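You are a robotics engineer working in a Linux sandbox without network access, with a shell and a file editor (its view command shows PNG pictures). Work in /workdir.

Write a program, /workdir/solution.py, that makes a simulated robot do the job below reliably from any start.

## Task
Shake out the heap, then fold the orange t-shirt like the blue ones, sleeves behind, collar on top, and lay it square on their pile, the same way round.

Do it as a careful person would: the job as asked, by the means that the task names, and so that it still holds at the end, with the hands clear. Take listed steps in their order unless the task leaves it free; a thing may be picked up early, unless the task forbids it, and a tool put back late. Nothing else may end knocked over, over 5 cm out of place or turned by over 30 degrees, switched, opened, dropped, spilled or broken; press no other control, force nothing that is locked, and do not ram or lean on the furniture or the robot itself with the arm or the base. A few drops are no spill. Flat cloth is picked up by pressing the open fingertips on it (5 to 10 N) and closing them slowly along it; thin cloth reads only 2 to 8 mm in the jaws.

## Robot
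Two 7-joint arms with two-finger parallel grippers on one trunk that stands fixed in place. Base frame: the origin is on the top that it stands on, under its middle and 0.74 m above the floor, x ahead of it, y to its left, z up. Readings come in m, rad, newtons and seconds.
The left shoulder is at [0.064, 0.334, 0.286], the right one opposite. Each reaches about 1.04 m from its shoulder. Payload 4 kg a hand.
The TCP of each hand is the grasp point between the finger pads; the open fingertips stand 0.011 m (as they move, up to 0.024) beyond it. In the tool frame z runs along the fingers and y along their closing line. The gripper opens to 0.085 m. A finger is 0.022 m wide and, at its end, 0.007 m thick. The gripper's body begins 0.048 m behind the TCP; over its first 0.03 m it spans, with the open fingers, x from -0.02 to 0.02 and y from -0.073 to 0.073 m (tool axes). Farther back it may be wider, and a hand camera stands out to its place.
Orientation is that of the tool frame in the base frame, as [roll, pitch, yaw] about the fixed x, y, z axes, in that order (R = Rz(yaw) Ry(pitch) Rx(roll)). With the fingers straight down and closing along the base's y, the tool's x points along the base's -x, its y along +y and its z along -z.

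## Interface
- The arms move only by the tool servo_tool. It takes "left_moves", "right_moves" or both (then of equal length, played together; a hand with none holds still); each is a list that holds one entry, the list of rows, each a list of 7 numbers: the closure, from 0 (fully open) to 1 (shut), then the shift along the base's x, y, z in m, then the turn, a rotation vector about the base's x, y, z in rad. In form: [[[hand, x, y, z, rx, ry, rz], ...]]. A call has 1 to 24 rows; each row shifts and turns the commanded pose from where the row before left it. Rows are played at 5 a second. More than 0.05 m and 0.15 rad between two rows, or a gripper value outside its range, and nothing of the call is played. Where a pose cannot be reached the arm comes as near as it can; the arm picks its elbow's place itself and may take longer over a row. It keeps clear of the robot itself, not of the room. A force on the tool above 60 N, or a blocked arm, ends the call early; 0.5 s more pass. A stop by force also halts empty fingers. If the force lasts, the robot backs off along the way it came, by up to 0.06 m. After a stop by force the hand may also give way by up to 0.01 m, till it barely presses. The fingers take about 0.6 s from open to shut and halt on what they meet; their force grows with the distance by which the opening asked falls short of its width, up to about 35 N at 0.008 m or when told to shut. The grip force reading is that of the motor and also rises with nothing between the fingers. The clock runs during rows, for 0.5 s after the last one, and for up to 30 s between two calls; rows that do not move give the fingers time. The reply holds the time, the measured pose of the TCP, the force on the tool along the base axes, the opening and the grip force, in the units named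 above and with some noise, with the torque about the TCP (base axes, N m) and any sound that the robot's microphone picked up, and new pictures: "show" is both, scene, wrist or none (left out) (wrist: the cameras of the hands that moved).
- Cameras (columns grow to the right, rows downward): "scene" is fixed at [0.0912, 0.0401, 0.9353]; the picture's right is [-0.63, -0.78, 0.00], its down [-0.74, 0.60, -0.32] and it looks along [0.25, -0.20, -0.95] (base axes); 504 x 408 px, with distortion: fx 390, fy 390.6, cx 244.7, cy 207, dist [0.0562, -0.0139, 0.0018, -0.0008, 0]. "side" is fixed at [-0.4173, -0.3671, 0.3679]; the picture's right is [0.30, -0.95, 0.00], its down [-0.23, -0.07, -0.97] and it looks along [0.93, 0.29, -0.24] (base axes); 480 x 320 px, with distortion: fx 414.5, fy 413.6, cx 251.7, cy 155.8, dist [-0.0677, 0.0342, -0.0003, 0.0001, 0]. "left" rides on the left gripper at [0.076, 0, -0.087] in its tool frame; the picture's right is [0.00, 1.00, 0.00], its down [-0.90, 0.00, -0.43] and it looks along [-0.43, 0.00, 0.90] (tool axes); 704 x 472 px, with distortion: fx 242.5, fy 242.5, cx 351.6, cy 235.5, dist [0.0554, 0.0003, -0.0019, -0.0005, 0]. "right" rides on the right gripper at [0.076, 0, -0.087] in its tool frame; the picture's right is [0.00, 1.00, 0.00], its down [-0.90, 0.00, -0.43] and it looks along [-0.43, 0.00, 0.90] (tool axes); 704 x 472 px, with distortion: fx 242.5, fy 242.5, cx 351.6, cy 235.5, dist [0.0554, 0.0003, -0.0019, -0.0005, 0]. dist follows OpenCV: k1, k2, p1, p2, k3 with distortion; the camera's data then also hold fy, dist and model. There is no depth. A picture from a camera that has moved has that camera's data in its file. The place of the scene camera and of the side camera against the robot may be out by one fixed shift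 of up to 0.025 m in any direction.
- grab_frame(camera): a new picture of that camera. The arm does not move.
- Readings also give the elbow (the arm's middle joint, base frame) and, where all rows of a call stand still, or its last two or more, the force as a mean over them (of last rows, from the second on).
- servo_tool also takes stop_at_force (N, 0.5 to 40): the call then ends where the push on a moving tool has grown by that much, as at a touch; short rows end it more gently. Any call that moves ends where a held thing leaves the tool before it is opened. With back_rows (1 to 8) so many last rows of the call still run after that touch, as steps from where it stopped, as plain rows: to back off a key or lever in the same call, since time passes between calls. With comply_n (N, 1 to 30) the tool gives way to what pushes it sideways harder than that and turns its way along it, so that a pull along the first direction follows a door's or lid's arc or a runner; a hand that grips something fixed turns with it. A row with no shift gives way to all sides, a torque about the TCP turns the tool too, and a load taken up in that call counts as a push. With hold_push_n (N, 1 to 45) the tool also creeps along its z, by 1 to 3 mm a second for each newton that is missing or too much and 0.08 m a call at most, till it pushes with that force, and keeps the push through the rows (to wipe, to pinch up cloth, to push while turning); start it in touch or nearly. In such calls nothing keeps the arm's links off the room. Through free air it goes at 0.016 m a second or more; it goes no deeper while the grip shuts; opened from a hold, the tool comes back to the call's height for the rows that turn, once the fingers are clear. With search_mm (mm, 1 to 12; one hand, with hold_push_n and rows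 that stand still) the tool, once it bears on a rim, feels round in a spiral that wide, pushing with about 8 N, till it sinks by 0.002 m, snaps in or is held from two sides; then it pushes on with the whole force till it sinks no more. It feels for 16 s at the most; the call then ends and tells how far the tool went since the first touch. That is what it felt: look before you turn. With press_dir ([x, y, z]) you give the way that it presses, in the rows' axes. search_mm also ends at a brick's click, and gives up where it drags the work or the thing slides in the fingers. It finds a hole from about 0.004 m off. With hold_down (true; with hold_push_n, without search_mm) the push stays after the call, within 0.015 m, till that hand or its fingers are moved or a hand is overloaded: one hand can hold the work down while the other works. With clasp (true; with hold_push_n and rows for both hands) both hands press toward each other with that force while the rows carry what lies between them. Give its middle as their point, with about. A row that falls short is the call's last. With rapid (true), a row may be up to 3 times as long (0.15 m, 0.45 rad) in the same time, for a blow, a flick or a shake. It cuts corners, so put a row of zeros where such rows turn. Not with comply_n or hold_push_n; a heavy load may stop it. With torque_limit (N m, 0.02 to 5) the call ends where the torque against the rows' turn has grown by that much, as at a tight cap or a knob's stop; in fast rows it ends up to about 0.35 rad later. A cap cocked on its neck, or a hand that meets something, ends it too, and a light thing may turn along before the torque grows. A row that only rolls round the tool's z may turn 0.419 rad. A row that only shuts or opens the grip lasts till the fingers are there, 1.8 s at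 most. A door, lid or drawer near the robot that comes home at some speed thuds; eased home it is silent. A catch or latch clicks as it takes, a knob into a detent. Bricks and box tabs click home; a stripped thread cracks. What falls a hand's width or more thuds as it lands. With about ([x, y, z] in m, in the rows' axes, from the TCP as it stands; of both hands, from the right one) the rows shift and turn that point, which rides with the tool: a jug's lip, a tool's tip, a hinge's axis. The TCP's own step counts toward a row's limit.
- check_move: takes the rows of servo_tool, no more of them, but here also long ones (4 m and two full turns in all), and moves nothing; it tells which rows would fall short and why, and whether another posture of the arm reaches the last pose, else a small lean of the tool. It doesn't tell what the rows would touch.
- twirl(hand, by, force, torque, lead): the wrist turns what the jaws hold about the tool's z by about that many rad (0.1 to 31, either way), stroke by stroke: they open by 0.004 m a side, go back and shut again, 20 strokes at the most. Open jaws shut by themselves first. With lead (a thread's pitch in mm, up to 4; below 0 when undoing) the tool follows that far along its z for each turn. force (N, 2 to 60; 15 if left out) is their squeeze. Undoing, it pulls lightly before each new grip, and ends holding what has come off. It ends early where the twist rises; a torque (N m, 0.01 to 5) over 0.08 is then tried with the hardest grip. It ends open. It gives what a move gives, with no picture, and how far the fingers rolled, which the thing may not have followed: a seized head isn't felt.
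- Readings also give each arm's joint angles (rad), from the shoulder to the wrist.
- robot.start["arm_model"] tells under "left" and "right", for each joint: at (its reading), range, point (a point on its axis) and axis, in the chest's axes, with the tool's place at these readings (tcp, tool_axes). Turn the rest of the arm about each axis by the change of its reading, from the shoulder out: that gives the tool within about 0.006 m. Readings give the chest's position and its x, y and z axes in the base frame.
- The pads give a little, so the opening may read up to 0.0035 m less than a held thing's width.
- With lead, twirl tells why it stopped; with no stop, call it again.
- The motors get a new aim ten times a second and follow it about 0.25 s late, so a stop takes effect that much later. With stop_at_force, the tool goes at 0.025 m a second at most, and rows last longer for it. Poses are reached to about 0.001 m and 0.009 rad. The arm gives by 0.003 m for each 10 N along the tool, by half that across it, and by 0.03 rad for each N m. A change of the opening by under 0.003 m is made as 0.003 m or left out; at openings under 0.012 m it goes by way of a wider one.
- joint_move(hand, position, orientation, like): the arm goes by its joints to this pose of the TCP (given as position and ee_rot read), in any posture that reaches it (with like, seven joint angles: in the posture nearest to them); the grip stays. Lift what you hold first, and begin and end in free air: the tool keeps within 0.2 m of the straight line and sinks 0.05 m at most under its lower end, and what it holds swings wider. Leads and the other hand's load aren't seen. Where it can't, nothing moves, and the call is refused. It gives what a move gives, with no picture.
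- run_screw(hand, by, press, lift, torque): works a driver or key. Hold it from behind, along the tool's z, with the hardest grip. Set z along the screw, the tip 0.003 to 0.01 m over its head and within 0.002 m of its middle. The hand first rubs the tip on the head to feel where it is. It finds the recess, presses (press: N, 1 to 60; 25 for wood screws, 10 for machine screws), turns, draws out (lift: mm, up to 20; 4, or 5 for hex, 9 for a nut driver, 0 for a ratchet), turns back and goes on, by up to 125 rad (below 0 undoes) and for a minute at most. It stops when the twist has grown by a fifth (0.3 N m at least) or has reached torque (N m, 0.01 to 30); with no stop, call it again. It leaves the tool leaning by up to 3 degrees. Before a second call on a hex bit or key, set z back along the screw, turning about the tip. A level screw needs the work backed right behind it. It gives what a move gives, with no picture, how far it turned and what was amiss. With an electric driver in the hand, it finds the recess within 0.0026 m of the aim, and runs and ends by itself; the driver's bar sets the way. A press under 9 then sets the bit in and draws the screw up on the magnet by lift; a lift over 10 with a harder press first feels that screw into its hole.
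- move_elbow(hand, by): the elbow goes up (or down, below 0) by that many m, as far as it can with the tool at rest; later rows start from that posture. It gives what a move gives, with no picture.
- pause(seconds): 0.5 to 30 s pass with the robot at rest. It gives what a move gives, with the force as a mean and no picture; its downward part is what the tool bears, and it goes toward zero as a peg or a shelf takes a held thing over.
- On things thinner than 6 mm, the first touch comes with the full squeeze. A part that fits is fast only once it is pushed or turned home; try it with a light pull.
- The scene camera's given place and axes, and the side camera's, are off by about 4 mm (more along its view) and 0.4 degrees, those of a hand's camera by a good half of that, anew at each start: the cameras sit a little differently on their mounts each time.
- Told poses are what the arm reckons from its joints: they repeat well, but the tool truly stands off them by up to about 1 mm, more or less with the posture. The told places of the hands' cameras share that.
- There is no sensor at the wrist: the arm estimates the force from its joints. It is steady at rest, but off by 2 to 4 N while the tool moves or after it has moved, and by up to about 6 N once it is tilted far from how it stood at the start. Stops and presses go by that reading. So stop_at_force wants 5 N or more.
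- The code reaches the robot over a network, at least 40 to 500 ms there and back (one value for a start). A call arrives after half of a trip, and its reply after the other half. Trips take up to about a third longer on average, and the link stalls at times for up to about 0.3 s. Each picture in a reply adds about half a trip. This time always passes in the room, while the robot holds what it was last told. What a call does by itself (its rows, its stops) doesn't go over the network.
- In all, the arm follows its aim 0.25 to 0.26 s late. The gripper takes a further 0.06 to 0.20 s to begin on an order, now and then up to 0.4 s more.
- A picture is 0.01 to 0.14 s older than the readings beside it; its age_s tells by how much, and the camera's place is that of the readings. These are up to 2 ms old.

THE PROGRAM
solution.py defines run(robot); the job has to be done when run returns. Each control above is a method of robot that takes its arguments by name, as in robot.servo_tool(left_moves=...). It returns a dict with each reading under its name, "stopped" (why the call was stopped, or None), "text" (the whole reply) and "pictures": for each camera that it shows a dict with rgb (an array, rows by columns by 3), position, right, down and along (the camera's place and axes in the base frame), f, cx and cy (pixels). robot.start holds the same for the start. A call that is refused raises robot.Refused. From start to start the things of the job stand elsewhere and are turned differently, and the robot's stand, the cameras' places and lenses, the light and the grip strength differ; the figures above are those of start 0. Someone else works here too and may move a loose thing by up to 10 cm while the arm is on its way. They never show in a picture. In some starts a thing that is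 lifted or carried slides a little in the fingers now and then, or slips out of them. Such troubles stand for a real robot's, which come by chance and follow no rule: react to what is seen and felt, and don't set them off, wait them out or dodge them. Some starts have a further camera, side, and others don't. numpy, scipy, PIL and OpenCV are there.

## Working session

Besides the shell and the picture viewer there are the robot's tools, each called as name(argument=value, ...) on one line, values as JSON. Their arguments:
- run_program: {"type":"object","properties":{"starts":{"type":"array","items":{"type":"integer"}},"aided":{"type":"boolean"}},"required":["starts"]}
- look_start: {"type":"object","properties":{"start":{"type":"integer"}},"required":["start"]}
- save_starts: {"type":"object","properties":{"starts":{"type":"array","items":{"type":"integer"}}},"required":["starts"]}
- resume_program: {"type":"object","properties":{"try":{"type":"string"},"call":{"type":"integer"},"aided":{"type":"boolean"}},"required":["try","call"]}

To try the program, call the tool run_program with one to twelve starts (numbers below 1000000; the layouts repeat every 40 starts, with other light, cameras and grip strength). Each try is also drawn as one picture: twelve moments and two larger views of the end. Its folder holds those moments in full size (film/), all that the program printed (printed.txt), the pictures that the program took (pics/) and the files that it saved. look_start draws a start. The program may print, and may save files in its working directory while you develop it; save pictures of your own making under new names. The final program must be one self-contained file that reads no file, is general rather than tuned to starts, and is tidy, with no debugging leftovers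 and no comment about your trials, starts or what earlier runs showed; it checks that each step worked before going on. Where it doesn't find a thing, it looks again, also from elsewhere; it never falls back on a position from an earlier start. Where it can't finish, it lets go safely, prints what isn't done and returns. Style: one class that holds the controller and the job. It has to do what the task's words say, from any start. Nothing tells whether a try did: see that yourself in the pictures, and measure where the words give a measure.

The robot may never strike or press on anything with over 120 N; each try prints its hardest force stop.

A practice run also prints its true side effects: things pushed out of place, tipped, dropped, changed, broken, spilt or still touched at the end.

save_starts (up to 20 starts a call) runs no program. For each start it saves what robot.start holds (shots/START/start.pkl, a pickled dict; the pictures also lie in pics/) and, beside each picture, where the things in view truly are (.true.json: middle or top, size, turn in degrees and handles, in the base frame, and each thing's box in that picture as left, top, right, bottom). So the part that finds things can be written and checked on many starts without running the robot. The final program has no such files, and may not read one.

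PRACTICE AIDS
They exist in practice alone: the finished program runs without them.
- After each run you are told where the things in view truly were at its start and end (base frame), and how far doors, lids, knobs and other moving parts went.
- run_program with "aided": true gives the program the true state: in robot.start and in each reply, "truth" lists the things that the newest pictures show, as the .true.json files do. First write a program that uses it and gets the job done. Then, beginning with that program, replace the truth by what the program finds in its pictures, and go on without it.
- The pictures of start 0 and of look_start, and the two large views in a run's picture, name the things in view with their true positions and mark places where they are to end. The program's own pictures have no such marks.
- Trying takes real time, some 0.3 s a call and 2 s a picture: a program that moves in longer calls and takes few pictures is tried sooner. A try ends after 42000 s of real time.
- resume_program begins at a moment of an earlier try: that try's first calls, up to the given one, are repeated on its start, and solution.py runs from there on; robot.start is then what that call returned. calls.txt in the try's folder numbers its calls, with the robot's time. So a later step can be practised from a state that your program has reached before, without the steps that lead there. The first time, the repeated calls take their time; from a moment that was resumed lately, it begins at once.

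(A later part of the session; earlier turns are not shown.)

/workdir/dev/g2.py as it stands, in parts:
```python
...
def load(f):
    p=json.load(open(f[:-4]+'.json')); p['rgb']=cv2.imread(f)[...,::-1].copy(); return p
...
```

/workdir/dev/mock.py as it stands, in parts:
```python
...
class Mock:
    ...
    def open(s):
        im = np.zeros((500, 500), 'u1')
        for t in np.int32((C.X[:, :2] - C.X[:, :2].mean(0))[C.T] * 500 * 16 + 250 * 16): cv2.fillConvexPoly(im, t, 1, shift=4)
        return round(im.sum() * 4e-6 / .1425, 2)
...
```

```bash
cd /workdir; cat dev/p/4_plan.py dev/p/5_hand.py
```

```text
    # Planning

    def footing(self, points):
        """A penalty for fingertips at the table's edge, at the pile's edge or by the stand."""
        from_pile = self.pile_distance(points)
        return (excess(0.008 - lookup(self.edge_distance, points), 0.005)
                + excess(np.minimum(0.02 - from_pile, from_pile + 0.018), 0.002)
                + excess(0.07 - lookup(UPRIGHT_DISTANCE, points), 0.005))

    def clutter(self, points):
        """A penalty for cloth that would not lie on free table, a slight one if only just."""
        gaps = np.array([lookup(self.edge_distance, points), points[..., 0] + 0.04,
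                         np.maximum(self.pile_distance(points), -0.05),
                         1.5 * (lookup(UPRIGHT_DISTANCE, points) - 0.058)])
        return (excess(0.018 - gaps, 0.012) + excess(0.11 - gaps, 0.09)).sum(0)

    @staticmethod
    def sweep(spot, grasps):
        """From the point of a pinch to the middle of the open jaws."""
        across = left_of(towards(grasps[..., YAW]))
        outward = np.sign(across @ towards(spot.out))[..., None] * across
        return outward * spot.at_edge * spot.gap / 2

    def grasps(self, hand, spot):
        """Poses in which a hand can end a pinch, the best few either way round, and costs."""
        turn, tilt, shift, flip = np.array(list(itertools.product(
            np.linspace(-1, 1, 7) * (0.3 if spot.at_edge else 0.9), np.linspace(-0.48, 0.48, 9),
            (0, 0.012, 0.026), (0, np.pi)))).T
        arm = heading(spot.point - SHOULDER[hand][XY])
        yaw = arm + wrap(spot.out + spot.at_edge * np.pi / 2 + turn + flip - arm)
        points = spot.point - shift[:, None] * towards(spot.out)
        lean = towards(yaw) * tilt[:, None]
        z = self.ground(points) + 0.0255 * np.cos(tilt) + 0.008 * abs(tilt)
        poses = moved(np.zeros((len(yaw), 7)), points + 0.022 * lean, z, yaw, lean)
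        middle, jaw = points + self.sweep(spot, poses), left_of(towards(yaw)) * spot.gap / 2
        costs = (self.strain(hand, poses) + 12 * tilt ** 2 + (shift / 0.012) ** 2
                 + (15 if spot.at_edge else 3) * turn ** 2
                 + self.footing(middle + jaw) + self.footing(middle - jaw)
                 + 200 * (self.ground(middle + jaw) != self.ground(middle - jaw)))
        best = [np.argsort(np.where(flip == way, costs, np.inf))[:16] for way in (0, np.pi)]
        return [(poses[chosen], costs[chosen]) for chosen in best]

    def grasp_choices(self, spots):
        """The best grasps of the hands on their spots, for each way round of the hands."""
        options = [self.grasps(hand, spots[hand]) if hand in spots
                   else [(self.parked(hand)[None], np.zeros(1))] for hand in HANDS]
        for (left, left_costs), (right, right_costs) in itertools.product(*options):
            costs = left_costs[:, None] + right_costs + self.crowding(left, right)
            first, second = np.unravel_index(costs.argmin(), costs.shape)
            yield costs.min(), {"left": left[first], "right": right[second]}

    def plan(self, spots, choices, ways):
        """Choose hands and grasps for spots, and the best of some choices of what follows.

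        `choices(hands)` lists costs and choices; `ways(spots, grasps, choice)` gives the
        hands' ways for one of them.
        """
        options = []
        for hands in itertools.permutations(HANDS, len(spots)):
            taken = dict(zip(hands, spots))
            options += [(cost + extra, taken, grasps, choice)
                        for cost, grasps in self.grasp_choices(taken)
                        for extra, choice in choices(hands)]
        best = Plan(IMPOSSIBLE, None, None, None)
        for cost, taken, grasps, choice in sorted(options, key=lambda option: option[0])[:40]:
            if cost < best.cost - 0.5:
                cost += self.route(ways(taken, grasps, choice), grasps)[0]
                if cost < best.cost:
                    best = Plan(cost, taken, grasps, choice)
        return best

    def lay_places(self, hold, hands):
        """The best few lays with their costs, the first hand holding the first point."""
        if (hold, hands) in self.places:
            return self.places[hold, hands]
        ends = GRID[::8, ::8][(self.edge_distance[::8, ::8] > 0.02) & (GRID[::8, ::8, 0] > 0.04)]
        index, angle, sides = (part.ravel() for part in np.meshgrid(
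            np.arange(len(ends)), np.radians(np.arange(0, 360, 7.5)), np.arange(len(hold.sides))))
        side, costs = np.array(hold.sides, float)[sides].T
        end, drag = ends[index], towards(angle)

        def at(x, y):
            return place(end, drag, np.c_[x * side, np.full(len(side), y)])

        def reach(level, places):
            cost = sum(lookup(self.ease[hand][level], places[hand]) for hand in places)
            if level == 0:
                cost += sum(np.minimum(self.footing(point), 30) for point in places.values())
            return cost + (tangle(places["left"], places["right"]) if len(places) == 2 else 0)

        clutter = self.clutter(GRID)
        for half, front, rear, weight in hold.boxes:
            for x, y in itertools.product(np.linspace(-half, half, int(half / 0.025) + 2),
                                          np.linspace(front, rear, int((front - rear) / 0.05) + 2)):
                costs += weight * lookup(clutter, at(x, y))
            keep = costs < costs.min() + 60
            end, drag, side, costs = end[keep], drag[keep], side[keep], costs[keep]
        for points in hold.pinches + hold.handed:
            pair = at(*points[0]), at(*points[1])
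            orders = (pair, pair[::-1]) if points in hold.pinches else (pair,)
            costs += np.min([reach(0, dict(zip(HANDS, order))) for order in orders], 0)
        effort = sum(reach(level, {hand: at(x * hold.span, -back)
                                   for hand, x in zip(hands, (-0.5, 0.5))}) / 2
                     for level, back in ((2, hold.drop + 0.02), (1, hold.drop / 2), (0, 0)))
        totals, found = costs + effort, []
        for _ in range(6):
            best = totals.argmin()
            found.append((costs[best], Lay(end[best], drag[best], side[best])))
            similar = norm(end - end[best], axis=1) + 0.2 * norm(drag - drag[best], axis=1) < 0.06
            totals[similar & (side == side[best])] = np.inf
        self.places[hold, hands] = found
        return found

    @staticmethod
    def hang_poses(spots, grasps, lay, span, splay, path):
        """Poses along a lay, whose path lists the distance back, the height and the pitch.

        The hands turn so that what they hold points outward, and ahead by `splay`; without
        it they turn with the line between them.
        """
        back, z, pitch = np.array(path).T
        ways = {}
        for hand, x in zip(spots, (-lay.side, lay.side)):
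            grasp = grasps[hand]
            points = place(lay.end, lay.drag, np.c_[np.full(len(back), x * span / 2), -back])
            if len(spots) == 2:
                line = SIDE[hand] * (grasp[XY] - grasps[OTHER[hand]][XY])
                turn = bearing(-x * SIDE[hand] * left_of(lay.drag)) - bearing(line)
            else:
                turn = np.diff(heading(np.array([grasp[XY], lay.end]) - SHOULDER[hand][XY]))[0]
            if splay is not None:
                out = heading(lay.drag) - x * (np.pi / 2 - splay)
                turn += np.clip(wrap(out - spots[hand].out - turn), -1.2, 1.2)
            arm = heading(points - SHOULDER[hand][XY])
            yaw = np.clip(grasp[YAW] + turn, arm - YAW_RANGE + 0.3, arm + YAW_RANGE - 0.3)
            ways[hand] = moved(np.zeros((len(back), 7)), points, z, yaw, pitch[:, None] * lay.drag)
        return ways

    @staticmethod
    def carry(starts, goals):
        """Ways that lift what the hands hold and turn it about its middle to new poses."""
        shares, rises = np.array([(0, 0.12), (0.1, 0.5), (0.3, 0.85), (0.55, 1), (0.8, 1), (1, 1)]).T
        middles = np.array([np.mean([poses[hand][XY] for hand in goals], 0)
                            for poses in (starts, goals)])
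        ways = {}
        for hand, goal in goals.items():
            start = starts[hand]
            arms = SIDE[hand] * (np.array([start[XY], goal[XY]]) - middles)
            arms = (np.interp(shares, (0, 1), norm(arms, axis=1))[:, None]
                    * towards(np.interp(shares, (0, 1), bearing(arms))))
            ways[hand] = moved(start + shares[:, None] * (goal - start),
                               middles[0] + shares[:, None] * (middles[1] - middles[0])
                               + SIDE[hand] * arms, start[Z] + rises * (goal[Z] - start[Z]))
        return ways

    # Handling the cloth

    def approach(self, goals):
        """Bring hands over their goals, squaring the elbows while the hands are still apart."""
        poses = {hand: self.parked(hand) for hand in HANDS}
        for hand, goal in goals.items():
            aside = (0, 0.05 * SIDE[hand] * (len(goals) - 1))
            poses[hand] = moved(goal, goal[XY] + aside, 0.19)
        self.travel(poses, fixed_end=False)
        for hand in goals:
            self.square_elbow(hand)
        self.move({hand: [moved(goal, z=goal[Z] + 0.1)] for hand, goal in goals.items()})

    def touch_down(self, goals):
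        """Lower open hands to their goals, or till they bear on something."""
        goals = dict(goals)
        while goals and self.play({hand: [goal] for hand, goal in goals.items()},
                                  step=0.02, stop_at_force=12):
            del goals[max(goals, key=lambda hand: self.reading[hand + "_force"][2])]

    def pinch(self, cloth, plan):
        """Press the open fingertips on the cloth and close them along it."""
        if plan.spots is None:
            raise Setback("the shirt lies out of reach")
        spots, grasps = dict(plan.spots), dict(plan.grasps)
        for attempt in range(3):
            starts = {}
            for hand, spot in spots.items():
                grasp = grasps[hand]
                rise = (fingertip(spot.gap) + 0.002 - 0.0255) * np.cos(norm(grasp[LEAN]))
                starts[hand] = moved(grasp, grasp[XY] + self.sweep(spot, grasp), grasp[Z] + rise,
                                     gap=spot.gap)
            if attempt == 0:
                self.approach(starts)
                if not all(self.still_there(cloth, hand, spots[hand].point) for hand in spots):
                    raise Setback("the shirt or the pile has been moved")
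            self.move({hand: [moved(start, z=start[Z] + 0.045)] for hand, start in starts.items()})
            self.touch_down(starts)
            self.move({hand: self.closing(starts[hand], grasps[hand], self.at[hand][Z])
                       for hand in spots})
            spots = {hand: spot._replace(gap=spot.gap + 0.012)
                     for hand, spot in spots.items() if not self.holds(hand)}
            if not spots:
                return
            self.move({hand: [moved(self.at[hand], z=self.at[hand][Z] + rise, gap=spot.gap)
                              for rise in (0.01, 0.02, 0.045)] for hand, spot in spots.items()})
            for hand, spot in spots.items():
                grasps[hand] = moved(grasps[hand], grasps[hand][XY] - 0.01 * towards(spot.out))
        raise Setback("the fingers found no cloth")

    @staticmethod
    def closing(start, grasp, z):
        """The way of a pinch. The hand rises as the closing fingers grow longer.

        It sways a little, because rows that only work the grip last much longer.
        """
        shares = np.array([0.2, 0.4, 0.6, 0.8, 1, 1, 1])
        way = start + shares[:, None] * (grasp - start)
        way[:5, XY] += 0.0008 * np.outer((-1, 1, -1, 1, -1), towards(grasp[YAW]))
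        return moved(way, z=z + np.sqrt(shares) * (grasp[Z] - start[Z]))

    def release(self, hands, away, gap=0.036):
        """Open the hands a little and draw them off the cloth."""
        steps = ((0, 0.0015, 1 / 3), (0, 0.003, 2 / 3), (0, 0.0045, 1), (0.3, 0.01, 1),
                 (0.6, 0.017, 1), (1, 0.06, 1), (1, 0.1, 1))
        self.play({hand: [moved(self.at[hand], self.at[hand][XY] + share * away,
                                self.at[hand][Z] + rise, gap=opening * gap)
                          for share, rise, opening in steps] for hand in hands})

    def follow(self, ways, **options):
        """Take what the hands hold along their ways, and over the pile where they cross it."""
        ways = self.rows_along(self.route(ways)[1], **options)
        for way in ways.values():
            floor = np.interp(self.pile_distance(way[:, XY]), (0.03, 0.065), (PILE_HEIGHT + 0.032, 0))
            way[:, Z] = np.maximum(way[:, Z], floor)
        self.move({hand: way[1:] for hand, way in ways.items()})

    def stretch(self, limit):
        """Part the hands till the cloth between them is just taut. Returns their distance."""
        while True:
            line = self.at["left"][XY] - self.at["right"][XY]
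            forces = np.subtract(self.reading["right_force"], self.reading["left_force"])
            slack = 3.5 - forces[XY] @ unit(line) / 2
            widen = min(0.012 if slack > 0 else slack / 600, limit - norm(line))
            if abs(widen) > 0.003:
                self.move({hand: [moved(here, here[XY] + SIDE[hand] * unit(line) * widen / 2)]
                           for hand, here in self.at.items()})
            if widen < 0.012:
                return norm(self.at["left"][XY] - self.at["right"][XY])

    def shake(self, hands):
        self.move({hand: [moved(self.at[hand], z=self.at[hand][Z] + rise)
                          for rise in (0.05, -0.06, 0.05, -0.06, 0)] for hand in hands},
                  step=0.13)

    @staticmethod
    def drag_path(drop):
        return [(drop + 0.02, drop + 0.08, 0), (drop - 0.08, drop - 0.03, 0),
                (drop / 2 - 0.02, drop / 2 + 0.015, 0.1), (0.04, 0.06, 0.3), (0, 0.032, 0.3)]

    def plan_lay(self, hold, spots):
        def ways(spots, grasps, lay):
            down = self.hang_poses(spots, grasps, lay, hold.span, hold.splay,
                                   self.drag_path(hold.drop))
            up = self.carry(grasps, {hand: way[0] for hand, way in down.items()})
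            return {hand: np.vstack([up[hand][1::2], down[hand][1:]]) for hand in spots}

        return self.plan(spots, lambda hands: self.lay_places(hold, hands), ways)

    def lay(self, cloth, hold, plan):
        """Pick the shirt up, shake it out and drag it down. Returns where the hands let go."""
        self.pinch(cloth, plan)
        hands, lay, path = list(plan.spots), plan.choice, self.drag_path(hold.drop)
        span = norm(self.at[hands[0]][XY] - self.at[hands[-1]][XY])
        span = min(span, hold.span + 0.03)
        hung = self.hang_poses(plan.spots, plan.grasps, lay, span, hold.splay, path)
        self.follow(self.carry(self.at, {hand: way[0] for hand, way in hung.items()}))
        if len(hands) == 2:
            span = self.stretch(hold.span + 0.04)
        self.shake(hands)
        down = self.hang_poses(plan.spots, plan.grasps, lay, span, hold.splay, path[1:])
        self.follow(down)
        self.release(hands, 0.012 * lay.drag)
        return [down[hand][-1, XY] for hand in hands]

    def look_at_lay(self, hold, lay):
        outline = [(x, y) for x in (-hold.span / 2, hold.span / 2) for y in (0.02, -hold.drop)]
        return self.look(place(lay.end, lay.drag, outline))

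    def let_go(self):
        """Bring down whatever the hands still hold, and open them."""
        hands = [hand for hand in HANDS if self.holds(hand)]
        empty = [hand for hand in HANDS if hand not in hands]
        if empty:
            self.play({hand: [moved(self.at[hand], z=self.at[hand][Z] + rise, gap=0.05)
                              for rise in (0.01, 0.02, 0.05)] for hand in empty})
        if hands:
            if len(hands) == 1 and self.at[hands[0]][Z] > 0.09:
                self.drag_down(hands[0])
            places = np.array([self.at[hand][XY] for hand in hands])
            z = 0.04 + PILE_HEIGHT * (self.pile_distance(places).min() < 0.04)
            self.play(self.route({hand: moved(np.tile(self.at[hand], (2, 1)), lean=(0, 0),
                                              z=[(self.at[hand][Z] + z) / 2, z])
                                  for hand in hands})[1])
            self.release(hands, np.zeros(2), gap=0.06)

    def drag_down(self, hand):
        """Lay the shirt that hangs from one hand out on free table."""
        try:
            self.travel({OTHER[hand]: self.parked(OTHER[hand])})
            lay = self.lay_places(BY_ONE_TIP, (hand,))[0][1]
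            way = self.hang_poses({hand: None}, self.at, lay, 0, None,
                                  self.drag_path(BY_ONE_TIP.drop))[hand]
            self.follow({hand: np.vstack([self.carry(self.at, {hand: way[0]})[hand], way[1:]])})
            self.centre = lay.end - 0.2 * lay.drag
        except Setback:
            pass
```

```bash
cd /workdir; cat dev/p/6_job.py; cat dev/dbg.py
```

```text
    # Spreading the shirt

    @staticmethod
    def tip(cloth, point, inset=0.018, gap=0.05):
        near = cloth.points[norm(cloth.points - point, axis=1) < 0.06]
        out = unit(point - near.mean(0))
        return Spot(point - inset * out, heading(out), False, gap)

    def tips(self, cloth, origin):
        """The points of the shirt that stick out, those farthest from an origin first."""
        points = cloth.outline[cv2.convexHull(cloth.outline.astype(np.float32),
                                              returnPoints=False)[:, 0]]
        found = []
        for point in points[np.argsort(-norm(points - origin, axis=1))]:
            if all(norm(point - other) > 0.05 for other in found):
                found.append(point)
        return found

    def draw_out(self, cloth, held):
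        """Hang the shirt from the point farthest from where it was held, and drag it out."""
        tips = self.tips(cloth, held)[:5]
        plans = []
        for tip in tips:
            plan = self.plan_lay(BY_ONE_TIP, [self.tip(cloth, tip, 0.016)])
            plans.append((plan.cost - 300 * norm(tip - held), plan))
            if plan.cost < 15:
                break
        plan = min(plans, key=lambda pair: pair[0])[1]
        held, = self.lay(cloth, BY_ONE_TIP, plan)
        return self.look_at_lay(BY_ONE_TIP, plan.choice), held

    def shake_out(self):
        """Shake the heap out till it lies with one fold at most. Returns it and its shape.

        What hangs lowest from any point is a corner or a cuff, and what hangs lowest from
        that lies diagonally opposite.
        """
        cloth = self.look()
        held = cloth.points.mean(0)
        for count in range(8):
            cloth, held = self.draw_out(cloth, held)
            far = self.tips(cloth, held)[0]
            near = self.tips(cloth, far)[0]
            if count == 0 or norm(far - near) < 0.42 - 0.01 * count:
                continue
            plan = self.plan_lay(BY_THE_ENDS, [self.tip(cloth, point) for point in (near, far)])
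            if plan.spots is None:
                continue
            held = self.lay(cloth, BY_THE_ENDS, plan)
            cloth = self.look_at_lay(BY_THE_ENDS, plan.choice)
            shape = self.recognise(cloth, plan.choice.drag)
            if shape.match > 0.86:
                return cloth, shape
            held = plan.choice.end + 0.3 * plan.choice.drag
        raise Setback("the shirt does not come open")

    def find_hem(self, cloth, shape):
        """Lay the shirt down by its sleeves. Returns it and the hem's corners, its left first."""
        face_up = bool(shape.face_up)
        for attempt in range(3):
            has_cuffs, has_corners = (all(point is not None for point in points)
                                      for points in (shape.cuffs, shape.corners))
            if has_corners and (attempt or not has_cuffs):
                return cloth, shape.corners[::-1] if face_up else shape.corners
            if not has_cuffs:
                break
            cuffs = shape.cuffs[::-1] if face_up else shape.cuffs
            plan = self.plan_lay(BY_THE_SLEEVES, [self.tip(cloth, cuff, 0.022, 0.06)
                                                  for cuff in cuffs])
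            self.lay(cloth, BY_THE_SLEEVES, plan)
            cloth = self.look_at_lay(BY_THE_SLEEVES, plan.choice)
            shape = self.recognise(cloth, plan.choice.drag)
            if shape.match < 0.86:
                break
            face_up = plan.choice.side < 0 if shape.face_up is None else shape.face_up
        raise Setback("the hem is not to be found")

    def hem_spots(self, cloth, corners):
        along = unit(corners[1] - corners[0])
        out = left_of(along) * np.sign(left_of(along) @ (corners[0] - cloth.points.mean(0)))
        spots = []
        for corner, inward in zip(corners, (along, -along)):
            points = local(corner + 0.024 * inward, out, cloth.points)
            edge = points[(abs(points[:, 0]) < 0.008) & (abs(points[:, 1]) < 0.06), 1]
            depth = 0.026 - (edge.max() if len(edge) else 0)
            spots.append(Spot(corner + 0.024 * inward - depth * out, heading(out), True, 0.036))
        return spots

    def spread(self, cloth, corners):
        """Lay the shirt down by its hem till it is flat and face down, with room to fold."""
        for attempt in range(5):
            spots = self.hem_spots(cloth, corners)
            hold, plan = BY_THE_HEM, self.plan_lay(BY_THE_HEM, spots)
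            if plan.cost > 40:
                detour = self.plan_lay(TO_CHANGE_HANDS, spots)
                if detour.cost + 30 * (attempt + 1) < plan.cost or plan.spots is None:
                    hold, plan = TO_CHANGE_HANDS, detour
            held = self.lay(cloth, hold, plan)
            lay = plan.choice
            cloth = self.look_at_lay(hold, lay)
            flat = self.fit_flat(cloth, -lay.drag)
            face_up = area(cloth.star) > 0.001
            if hold == BY_THE_HEM and not face_up and self.is_flat(cloth, flat, attempt):
                return cloth, flat
            corners = [self.tip_near(cloth, point, unit(unit(point - lay.end) + lay.drag))
                       for point in held]
            if area(cloth.mask) < 0.09 or any(corner is None for corner in corners):
                break
            if face_up != (lay.side > 0):
                corners.reverse()
        raise Setback("the shirt does not lie flat")

    @staticmethod
    def is_flat(cloth, flat, leniency):
        x = local(flat.hem, flat.ahead, cloth.points)[:, 0]
        return flat.share > 0.92 - 0.03 * leniency and min(x.max(), -x.min()) > 0.172 - 0.01 * leniency

    # Folding

    def look_at_flat(self, flat, start=0.0):
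        cloth = self.look(place(flat.hem, flat.ahead, [(0, start), (0, LENGTH)]))
        return cloth, local(flat.hem, flat.ahead, cloth.points)

    def edge_spot(self, flat, point, out, gap=0.036):
        """A spot at an edge, given in the flat shirt's axes."""
        return Spot(place(flat.hem, flat.ahead, point), heading(place(0, flat.ahead, out)), True, gap)

    def turn_over(self, cloth, spots, targets, bulge, z):
        """Pinch spots and swing them through upright arcs to their targets."""
        def ways(taken, grasps, _):
            shares = np.linspace(0, 1, 9)[1:]
            result = {}
            for (hand, spot), target in zip(taken.items(), targets):
                grasp, line = grasps[hand], target - spot.point
                result[hand] = moved(
                    np.tile(grasp, (8, 1)),
                    grasp[XY] + np.outer(1 - np.cos(np.pi * shares), target - grasp[XY]) / 2,
                    grasp[Z] + (z - grasp[Z]) * shares + bulge * norm(line) * np.sin(np.pi * shares),
                    lean=np.outer(1 - shares, grasp[LEAN]) + 0.3 * np.outer(shares, unit(line)))
            return result

        plan = self.plan(spots, lambda hands: [(0, None)], ways)
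        self.pinch(cloth, plan)
        self.follow(ways(plan.spots, self.at, None))
        self.release(plan.spots, 0.012 * unit(targets[0] - spots[0].point), gap=0.03)

    def fold_side(self, cloth, flat, side):
        """Fold in what lies beyond the fold line on one side. Returns the shirt."""
        for _ in range(3):
            x, y = (local(flat.hem, flat.ahead, cloth.points) * (side, 1)).T
            beyond = x > FOLD_LINE + 0.024
            rows = []
            if np.sum(beyond & (y < 0.2)) > 10:
                rows.append(max(y[beyond].min(), -0.005) + 0.022)
            if np.sum(beyond & (y >= 0.2)) > 10:
                rows.append(y[np.argmax((x + 0.4 * y) * beyond * (y >= 0.2))] - 0.024)
            if not rows:
                return cloth
            points = np.array([(x[abs(y - row) < 0.008].max() - 0.026, row) for row in rows])
            points[:, 0] = np.maximum(points[:, 0], FOLD_LINE + 0.005)
            if len(rows) == 2 and rows[1] - rows[0] < 0.13:
                points = points[1:]
            targets = np.c_[2 * FOLD_LINE - points[:, 0], points[:, 1]] * (side, 1)
            self.turn_over(cloth, [self.edge_spot(flat, point * (side, 1), (side, 0))
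                                   for point in points],
                           place(flat.hem, flat.ahead, targets), 0.35, 0.04)
            cloth, _ = self.look_at_flat(flat)
        raise Setback("a side does not stay folded")

    def fold_hem(self, cloth, flat):
        """Fold the hem up to the shoulders. Returns the shirt."""
        x, y = local(flat.hem, flat.ahead, cloth.points).T
        left, right = np.percentile(x[y < 0.08], (2, 98))
        hem = np.median([y[abs(x - column) < 0.004].min()
                         for column in np.linspace(left + 0.03, right - 0.03, 7)])
        points = np.array([(left + 0.026, hem + 0.028), (right - 0.026, hem + 0.028)])
        targets = np.c_[points[:, 0] - points[:, 0].mean(), np.full(2, y.max() - 0.047)]
        self.turn_over(cloth, [self.edge_spot(flat, point, (0, -1), 0.04) for point in points],
                       place(flat.hem, flat.ahead, targets), 0.33, 0.048)
        cloth, points = self.look_at_flat(flat, LENGTH / 2)
        width, length = np.ptp(points, axis=0)
        if width > 0.235 or not 0.19 < length < 0.27:
            raise Setback("the folded shirt has the wrong size")
        return cloth

    # Stacking

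    def stack(self, cloth, flat):
        """Take the folded shirt by its fold and turn it over on to the pile."""
        x, y = local(flat.hem, flat.ahead, cloth.points).T
        left, right = np.percentile(x[y < y.min() + 0.07], (2, 98))
        points = np.array([(column, y[abs(x - column) < 0.008].min() + 0.026)
                           for column in (left + 0.022, right - 0.022)])
        spots = [self.edge_spot(flat, point, (0, -1), 0.04) for point in points]
        length, span = y.max() - points[:, 1].mean(), norm(points[0] - points[1]) + 0.004
        path = np.array([(length + 0.035, length + 0.075, 0), (length + 0.01, length + 0.015, 0),
                         (0.5 * length, 0.55 * length + 0.015, 0.1), (0.03, 0.055, 0.3),
                         (0, 0.04, 0.3)]) + (0, PILE_HEIGHT, 0)
        pile = self.pile
        lay = Lay(pile.centre - pile.collar * (length / 2 - 0.013), -pile.collar, 1)

        def ways(taken, grasps, _):
            down = self.hang_poses(taken, grasps, lay, span, None, path)
            lifted = {hand: moved(grasps[hand], grasps[hand][XY] + 0.6 * length * flat.ahead,
                                  path[0, 1]) for hand in taken}
            over = self.carry(lifted, {hand: way[0] for hand, way in down.items()})
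            return {hand: np.vstack([
                moved(grasps[hand], z=0.06), (grasps[hand] + lifted[hand]) / 2, lifted[hand],
                over[hand][2:], down[hand]]) for hand in taken}

        plan = self.plan(spots, lambda hands: [(0, None)], ways)
        self.pinch(cloth, plan)
        self.follow(ways(plan.spots, self.at, None), step=0.035)
        self.release(HANDS, 0.015 * lay.drag, gap=0.04)

    def check_stack(self):
        pile = self.pile
        corners = np.array([(-0.5, -0.5), (0.5, 0.5)]) * pile.size
        cloth = self.look(place(pile.centre, pile.collar, corners), PILE_HEIGHT + 0.008)
        points = local(pile.centre, pile.collar, cloth.points)
        edges = np.percentile(points, (1, 99), axis=0)
        if abs(edges - corners).max() > 0.022 or area(cloth.star) < 0.001:
            raise Setback("the shirt does not lie square on the pile")

    def do_job(self):
        if self.pile is None:
            self.survey()
        cloth, corners = self.find_hem(*self.shake_out())
        cloth, flat = self.spread(cloth, corners)
        for side in (1, -1):
            cloth = self.fold_side(cloth, flat, side)
        cloth = self.fold_hem(cloth, flat)
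        self.find_pile(self.pile.centre)
        self.stack(cloth, flat)
        self.check_stack()

    def work(self):
        """Do the job, starting over after a setback for as long as there is time."""
        while True:
            try:
                self.do_job()
                break
            except Setback as setback:
                self.let_go()
                if self.reading["t"] > TIME_LIMIT:
                    print(f"The shirt is not folded on the pile: {setback}.")
                    break
        self.play({hand: [moved(here, z=max(here[Z], 0.25))] for hand, here in self.at.items()})


def run(robot):
    ShirtFolder(robot).work()


import time, pickle, traceback
CAP = 6000
MOCK = False
class Stop(Exception): pass
class Spy:
    def __init__(s, robot, owner): s.robot, s.owner, s.start, s.Refused, s.n = robot, owner, robot.start, robot.Refused, 0
    def __getattr__(s, k):
        def call(**kw):
            s.n += 1
            r = getattr(s.robot, k)(**kw); o = s.owner
            o.hist.append((k, kw, {a: b for a, b in r.items() if a != "pictures"}))
            for t in r.get("truth") or []:
                if "orange" in t["name"]: o.truth = t
            if r.get("stopped"): o.log("    stopped:", r["stopped"][:90], [r[h + "_force"] for h in HANDS])
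            if k == "joint_move": o.log("    joint_move", kw["hand"], np.round(kw["like"], 2), r[kw["hand"] + "_joint angles"])
            if k == "grab_frame": o.pic = r["pictures"][kw["camera"]]["rgb"]
            return r
        return call
def px(p): i = (np.asarray(p) - GRID[0, 0]) / CELL; return (int(699 - i[1]), int(499 - i[0]))
class Dbg(ShirtFolder):
    def __init__(s, robot):
        s.f = open("log.txt", "w"); s.t0 = time.time(); s.hist = []; s.n = 0; s.truth = None; s.tag = "heap"; s.im = None; s.raw = robot
        super().__init__(Spy(robot, s))
    def log(s, *a): print(*a, file=s.f, flush=True)
    def say(s, tag):
        L = s.reading
        s.log(f"[{L['t']:.0f}s {time.time()-s.t0:.0f} #{s.robot.n}] {tag}", *[f"{h[0]} {np.round(L[h+'_position'],3).tolist()} F{L[h+'_force']} w{L[h+'_grip_width']}" for h in HANDS])
    def save(s, bgr, tag):
        s.n += 1; s.file = f"m{s.n:02d}_{tag}.png"; cv2.imwrite(s.file, bgr)
    def snap(s, tag):
        if MOCK: s.raw.shot(tag); s.save(s.raw.film[-1], "s" + tag); return
        cam = "side" if "side" in s.robot.start["pictures"] else "scene"
        s.save(s.robot.grab_frame(camera=cam)["pictures"][cam]["rgb"][..., ::-1], "s" + tag)
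    def play(s, ways, **kw):
        goal = {h: np.array(w[-1]) for h, w in ways.items()}
        r = super().play(ways, **kw)
        for h in goal:
            m = s.measured(h); e = norm(m[XYZ] - goal[h][XYZ]); a = (rotation(m) * rotation(goal[h]).inv()).magnitude()
            if not r and (e > .007 or a > .08): s.log("    SHORT", h, round(e, 3), round(a, 2), goal[h].round(2), s.reading[h + "_joint angles"])
        return r
    def route(s, ways, start=None, fixed_end=False):
        r = super().route(ways, start, fixed_end)
        if start is None and not fixed_end and r[0] > 12: s.log("    route cost", round(r[0], 1))
        return r
    def look(s, expected=None, height=None):
        c = super().look(expected, height); s.say("looked " + s.tag)
        s.im = c.view.rgb[::-1, ::-1, ::-1].copy(); s.save(s.im, s.tag); s.top = s.file
        t = s.truth
        if t: s.log("   truth", {k: np.round(t[k], 3).tolist() for k in ("own_corners", "neck", "lies_open", "top_z") if k in t}, "area", round(area(c.mask), 3), "star", round(area(c.star), 4))
        pickle.dump(s.hist, open("hist.pkl", "wb"))
        if time.time() - s.t0 > CAP: raise Stop
        return c
    def survey(s):
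        super().survey(); s.say("surveyed"); s.log("   table", round(area(s.edge_distance > 0), 3))
        np.save("edge.npy", s.edge_distance.astype("f2"))
    def find_pile(s, near): super().find_pile(near); s.log("   pile", s.pile.centre.round(3), np.degrees(heading(s.pile.collar)).round(1), s.pile.size.round(3))
    def plan(s, spots, choices, ways):
        t = time.time(); p = super().plan(spots, choices, ways)
        s.log(f"   plan {p.cost:.1f} ({time.time()-t:.1f}s)", [q.point.round(3).tolist() for q in spots], p.spots and {h[0]: p.grasps[h][:6].round(2).tolist() for h in p.spots}, p.choice and (p.choice.end.round(2).tolist(), int(np.degrees(heading(p.choice.drag))), int(p.choice.side)))
        return p
    def pinch(s, cloth, plan):
        if plan.spots and s.im is not None:
            for h, q in plan.spots.items():
                g = plan.grasps[h]; m = g[XY] + s.sweep(q, g); j = left_of(towards(g[YAW])) * q.gap / 2
                cv2.line(s.im, px(m - j), px(m + j), (0, 0, 255) if h == "left" else (255, 0, 0), 1)
            cv2.imwrite(s.top, s.im)
        super().pinch(cloth, plan); s.say("pinched")
    def still_there(s, cloth, hand, point):
        r = super().still_there(cloth, hand, point)
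        if not r: s.save(s.view(hand).rgb[::-1, ::-1, ::-1], "moved")
        return r
    def stretch(s, limit):
        a = norm(s.at["left"][XY] - s.at["right"][XY]); r = super().stretch(limit); s.say(f"stretched {a:.3f} -> {r:.3f}"); return r
    def lay(s, cloth, hold, plan):
        s.tag = {BY_ONE_TIP: "rope", BY_THE_ENDS: "diam", BY_THE_SLEEVES: "sleeves", BY_THE_HEM: "flat", TO_CHANGE_HANDS: "swap"}.get(hold, "lay")
        r = super().lay(cloth, hold, plan); s.say("laid"); return r
    def recognise(s, cloth, drag):
        r = super().recognise(cloth, drag); s.log("   shape", round(float(r.match), 2), r.face_up, [p is not None for p in r.corners + r.cuffs]); return r
    def fit_flat(s, cloth, collar):
        r = super().fit_flat(cloth, collar); x = local(r.hem, r.ahead, cloth.points)[:, 0]
        s.log("   flat", r.hem.round(3), np.degrees(heading(r.ahead)).round(1), round(r.share, 2), round(x.min(), 3), round(x.max(), 3)); return r
    def look_at_flat(s, flat, start=0.0):
        c, q = super().look_at_flat(flat, start); s.log("   extent", q.min(0).round(3), q.max(0).round(3)); return c, q
    def fold_side(s, *a): s.tag = "side"; return super().fold_side(*a)
    def fold_hem(s, *a): s.tag = "half"; return super().fold_hem(*a)
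    def stack(s, *a): s.tag = "end"; return super().stack(*a)
    def release(s, *a, **k):
        if s.tag in ("end",): s.snap("down")
        return super().release(*a, **k)
    def check_stack(s):
        try: super().check_stack(); s.log("STACK OK")
        except Setback as e: s.log("STACK BAD", e)
        raise Stop
    def do_job(s):
        try: super().do_job()
        except Setback as e: s.say("SETBACK " + str(e)[:80]); s.tag = "again"; raise
def run(robot):
    e = Dbg(robot)
    try: e.work()
    except Stop: pass
    except Exception: e.log(traceback.format_exc()); print("error")
    pickle.dump(e.hist, open("hist.pkl", "wb")); e.say("end")
```

```bash
cd /workdir; ls runs | tr '\n' ' '; echo; ls runs/009_start1 | head -80; python3 - <<'E'
import pickle
h=pickle.load(open('runs/009_start1/hist.pkl','rb'))
print(len(h))
k,kw,r=h[143]
print(k, {a:(b if a not in('left_moves','right_moves') else len(b[0])) for a,b in kw.items()})
for a,b in r.items(): print(a, str(b)[:1500])
E
```

```text
003_start10 004_start0 004_start1 004_start13 004_start17 004_start2 004_start24 004_start3 004_start31 004_start39 004_start5 004_start7 004_start9 005_start10 005_start13 005_start17 005_start2 005_start24 005_start25 005_start30 005_start32 005_start33 005_start34 005_start5 005_start64 007_start112 007_start152 007_start192 007_start232 007_start272 007_start312 007_start352 007_start392 007_start432 007_start472 007_start512 007_start72 008_start112 008_start152 008_start192 008_start232 008_start272 008_start312 008_start352 008_start392 008_start432 008_start472 008_start512 008_start72 009_start0 009_start1 009_start12 009_start13 009_start2 009_start20 009_start29 009_start3 009_start32 009_start34 009_start39 009_start6 mock_start0 mock_start12 mock_start20 mock_start29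 mock_start32 
calls.txt
edge.npy
film
film.png
hist.pkl
log.txt
m01_heap.png
m02_rope.png
m03_rope.png
m04_moved.png
m05_again.png
m06_rope.png
m07_rope.png
m08_diam.png
m09_sleeves.png
m10_flat.png
m11_flat.png
m12_flat.png
m13_flat.png
pics
printed.txt
solution.py
206
servo_tool {'left_moves': 7, 'right_moves': 7}
stopped None
text t: 357.6
left_position: [0.3092, 0.2445, 0.1326]
left_ee_rot: [-2.895, -0.132, -2.726]
left_force: [-1.1, -1.3, 1.6]
left_moment: [0.22, 0.02, -0.08]
left_grip_width: 0.0365
left_finger_force: 0.0
left_joint angles: [-0.649, 0.311, -0.784, 2.353, -0.115, 0.557, 2.698]
left_elbow: [0.1539, 0.411, 0.6879]
right_position: [0.048, 0.1371, 0.1318]
right_ee_rot: [3.116, -0.185, -0.764]
right_force: [1.9, 0.2, -1.1]
right_moment: [0.03, 0.16, -0.08]
right_grip_width: 0.036
right_finger_force: 0.1
right_joint angles: [1.431, 0.702, -0.386, 1.517, 0.363, 1.161, -2.7]
right_elbow: [0.1028, -0.064, 0.609]
left joints allow a turn about the tool's z of: [2.269, -6.283]
right joints allow a turn about the tool's z of: [0.698, -6.283]
chest position: [-0.0001, -0.0001, 0.2857]
chest axes: [[1.0, 0.0, 0.0], [0.0, 1.0, 0.0], [0.0, 0.0, 1.0]]
t 357.6
left_position [0.3092, 0.2445, 0.1326]
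left_ee_rot [-2.895, -0.132, -2.726]
left_force [-1.1, -1.3, 1.6]
left_moment [0.22, 0.02, -0.08]
left_grip_width 0.0365
left_finger_force 0.0
left_joint angles [-0.649, 0.311, -0.784, 2.353, -0.115, 0.557, 2.698]
left_elbow [0.1539, 0.411, 0.6879]
right_position [0.048, 0.1371, 0.1318]
right_ee_rot [3.116, -0.185, -0.764]
right_force [1.9, 0.2, -1.1]
right_moment [0.03, 0.16, -0.08]
right_grip_width 0.036
right_finger_force 0.1
right_joint angles [1.431, 0.702, -0.386, 1.517, 0.363, 1.161, -2.7]
right_elbow [0.1028, -0.064, 0.609]
left joints allow a turn about the tool's z of [2.269, -6.283]
right joints allow a turn about the tool's z of [0.698, -6.283]
chest position [-0.0001, -0.0001, 0.2857]
chest axes [[1.0, 0.0, 0.0], [0.0, 1.0, 0.0], [0.0, 0.0, 1.0]]
truth [{'name': 'orange t-shirt', 'centre': [0.229, 0.021, 0.022], 'corners': [[0.053, 0.16, 0.115], [0.121, -0.174, 0.02], [0.448, -0.032, 0.018], [0.31, 0.266, 0.102]], 'top_z': 0.124, 'own_corners': [[0.314, 0.259, 0.111], [0.038, 0.107, 0.118], [0.134, -0.101, 0.001], [0.403, -0.002, 0.001]], 'lies_open': 0.81, 'neck': [0.295, -0.161, 0.002]}, {'name': 'folded blue t-shirt', 'centre': [0.56, 0.052, 0.031], 'size': [0.189, 0.229, 0.021], 'yaw': 58.0, 'tilt': 0, 'foot_top_z': [0.021, 0.042]}, {'name': 'folded blue t-shirt', 'centre': [0.56, 0.061, 0.01], 'size': [0.189, 0.229, 0.021], 'yaw': 51.0, 'tilt': 0, 'foot_top_z': [-0.002, 0.022]}]
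```

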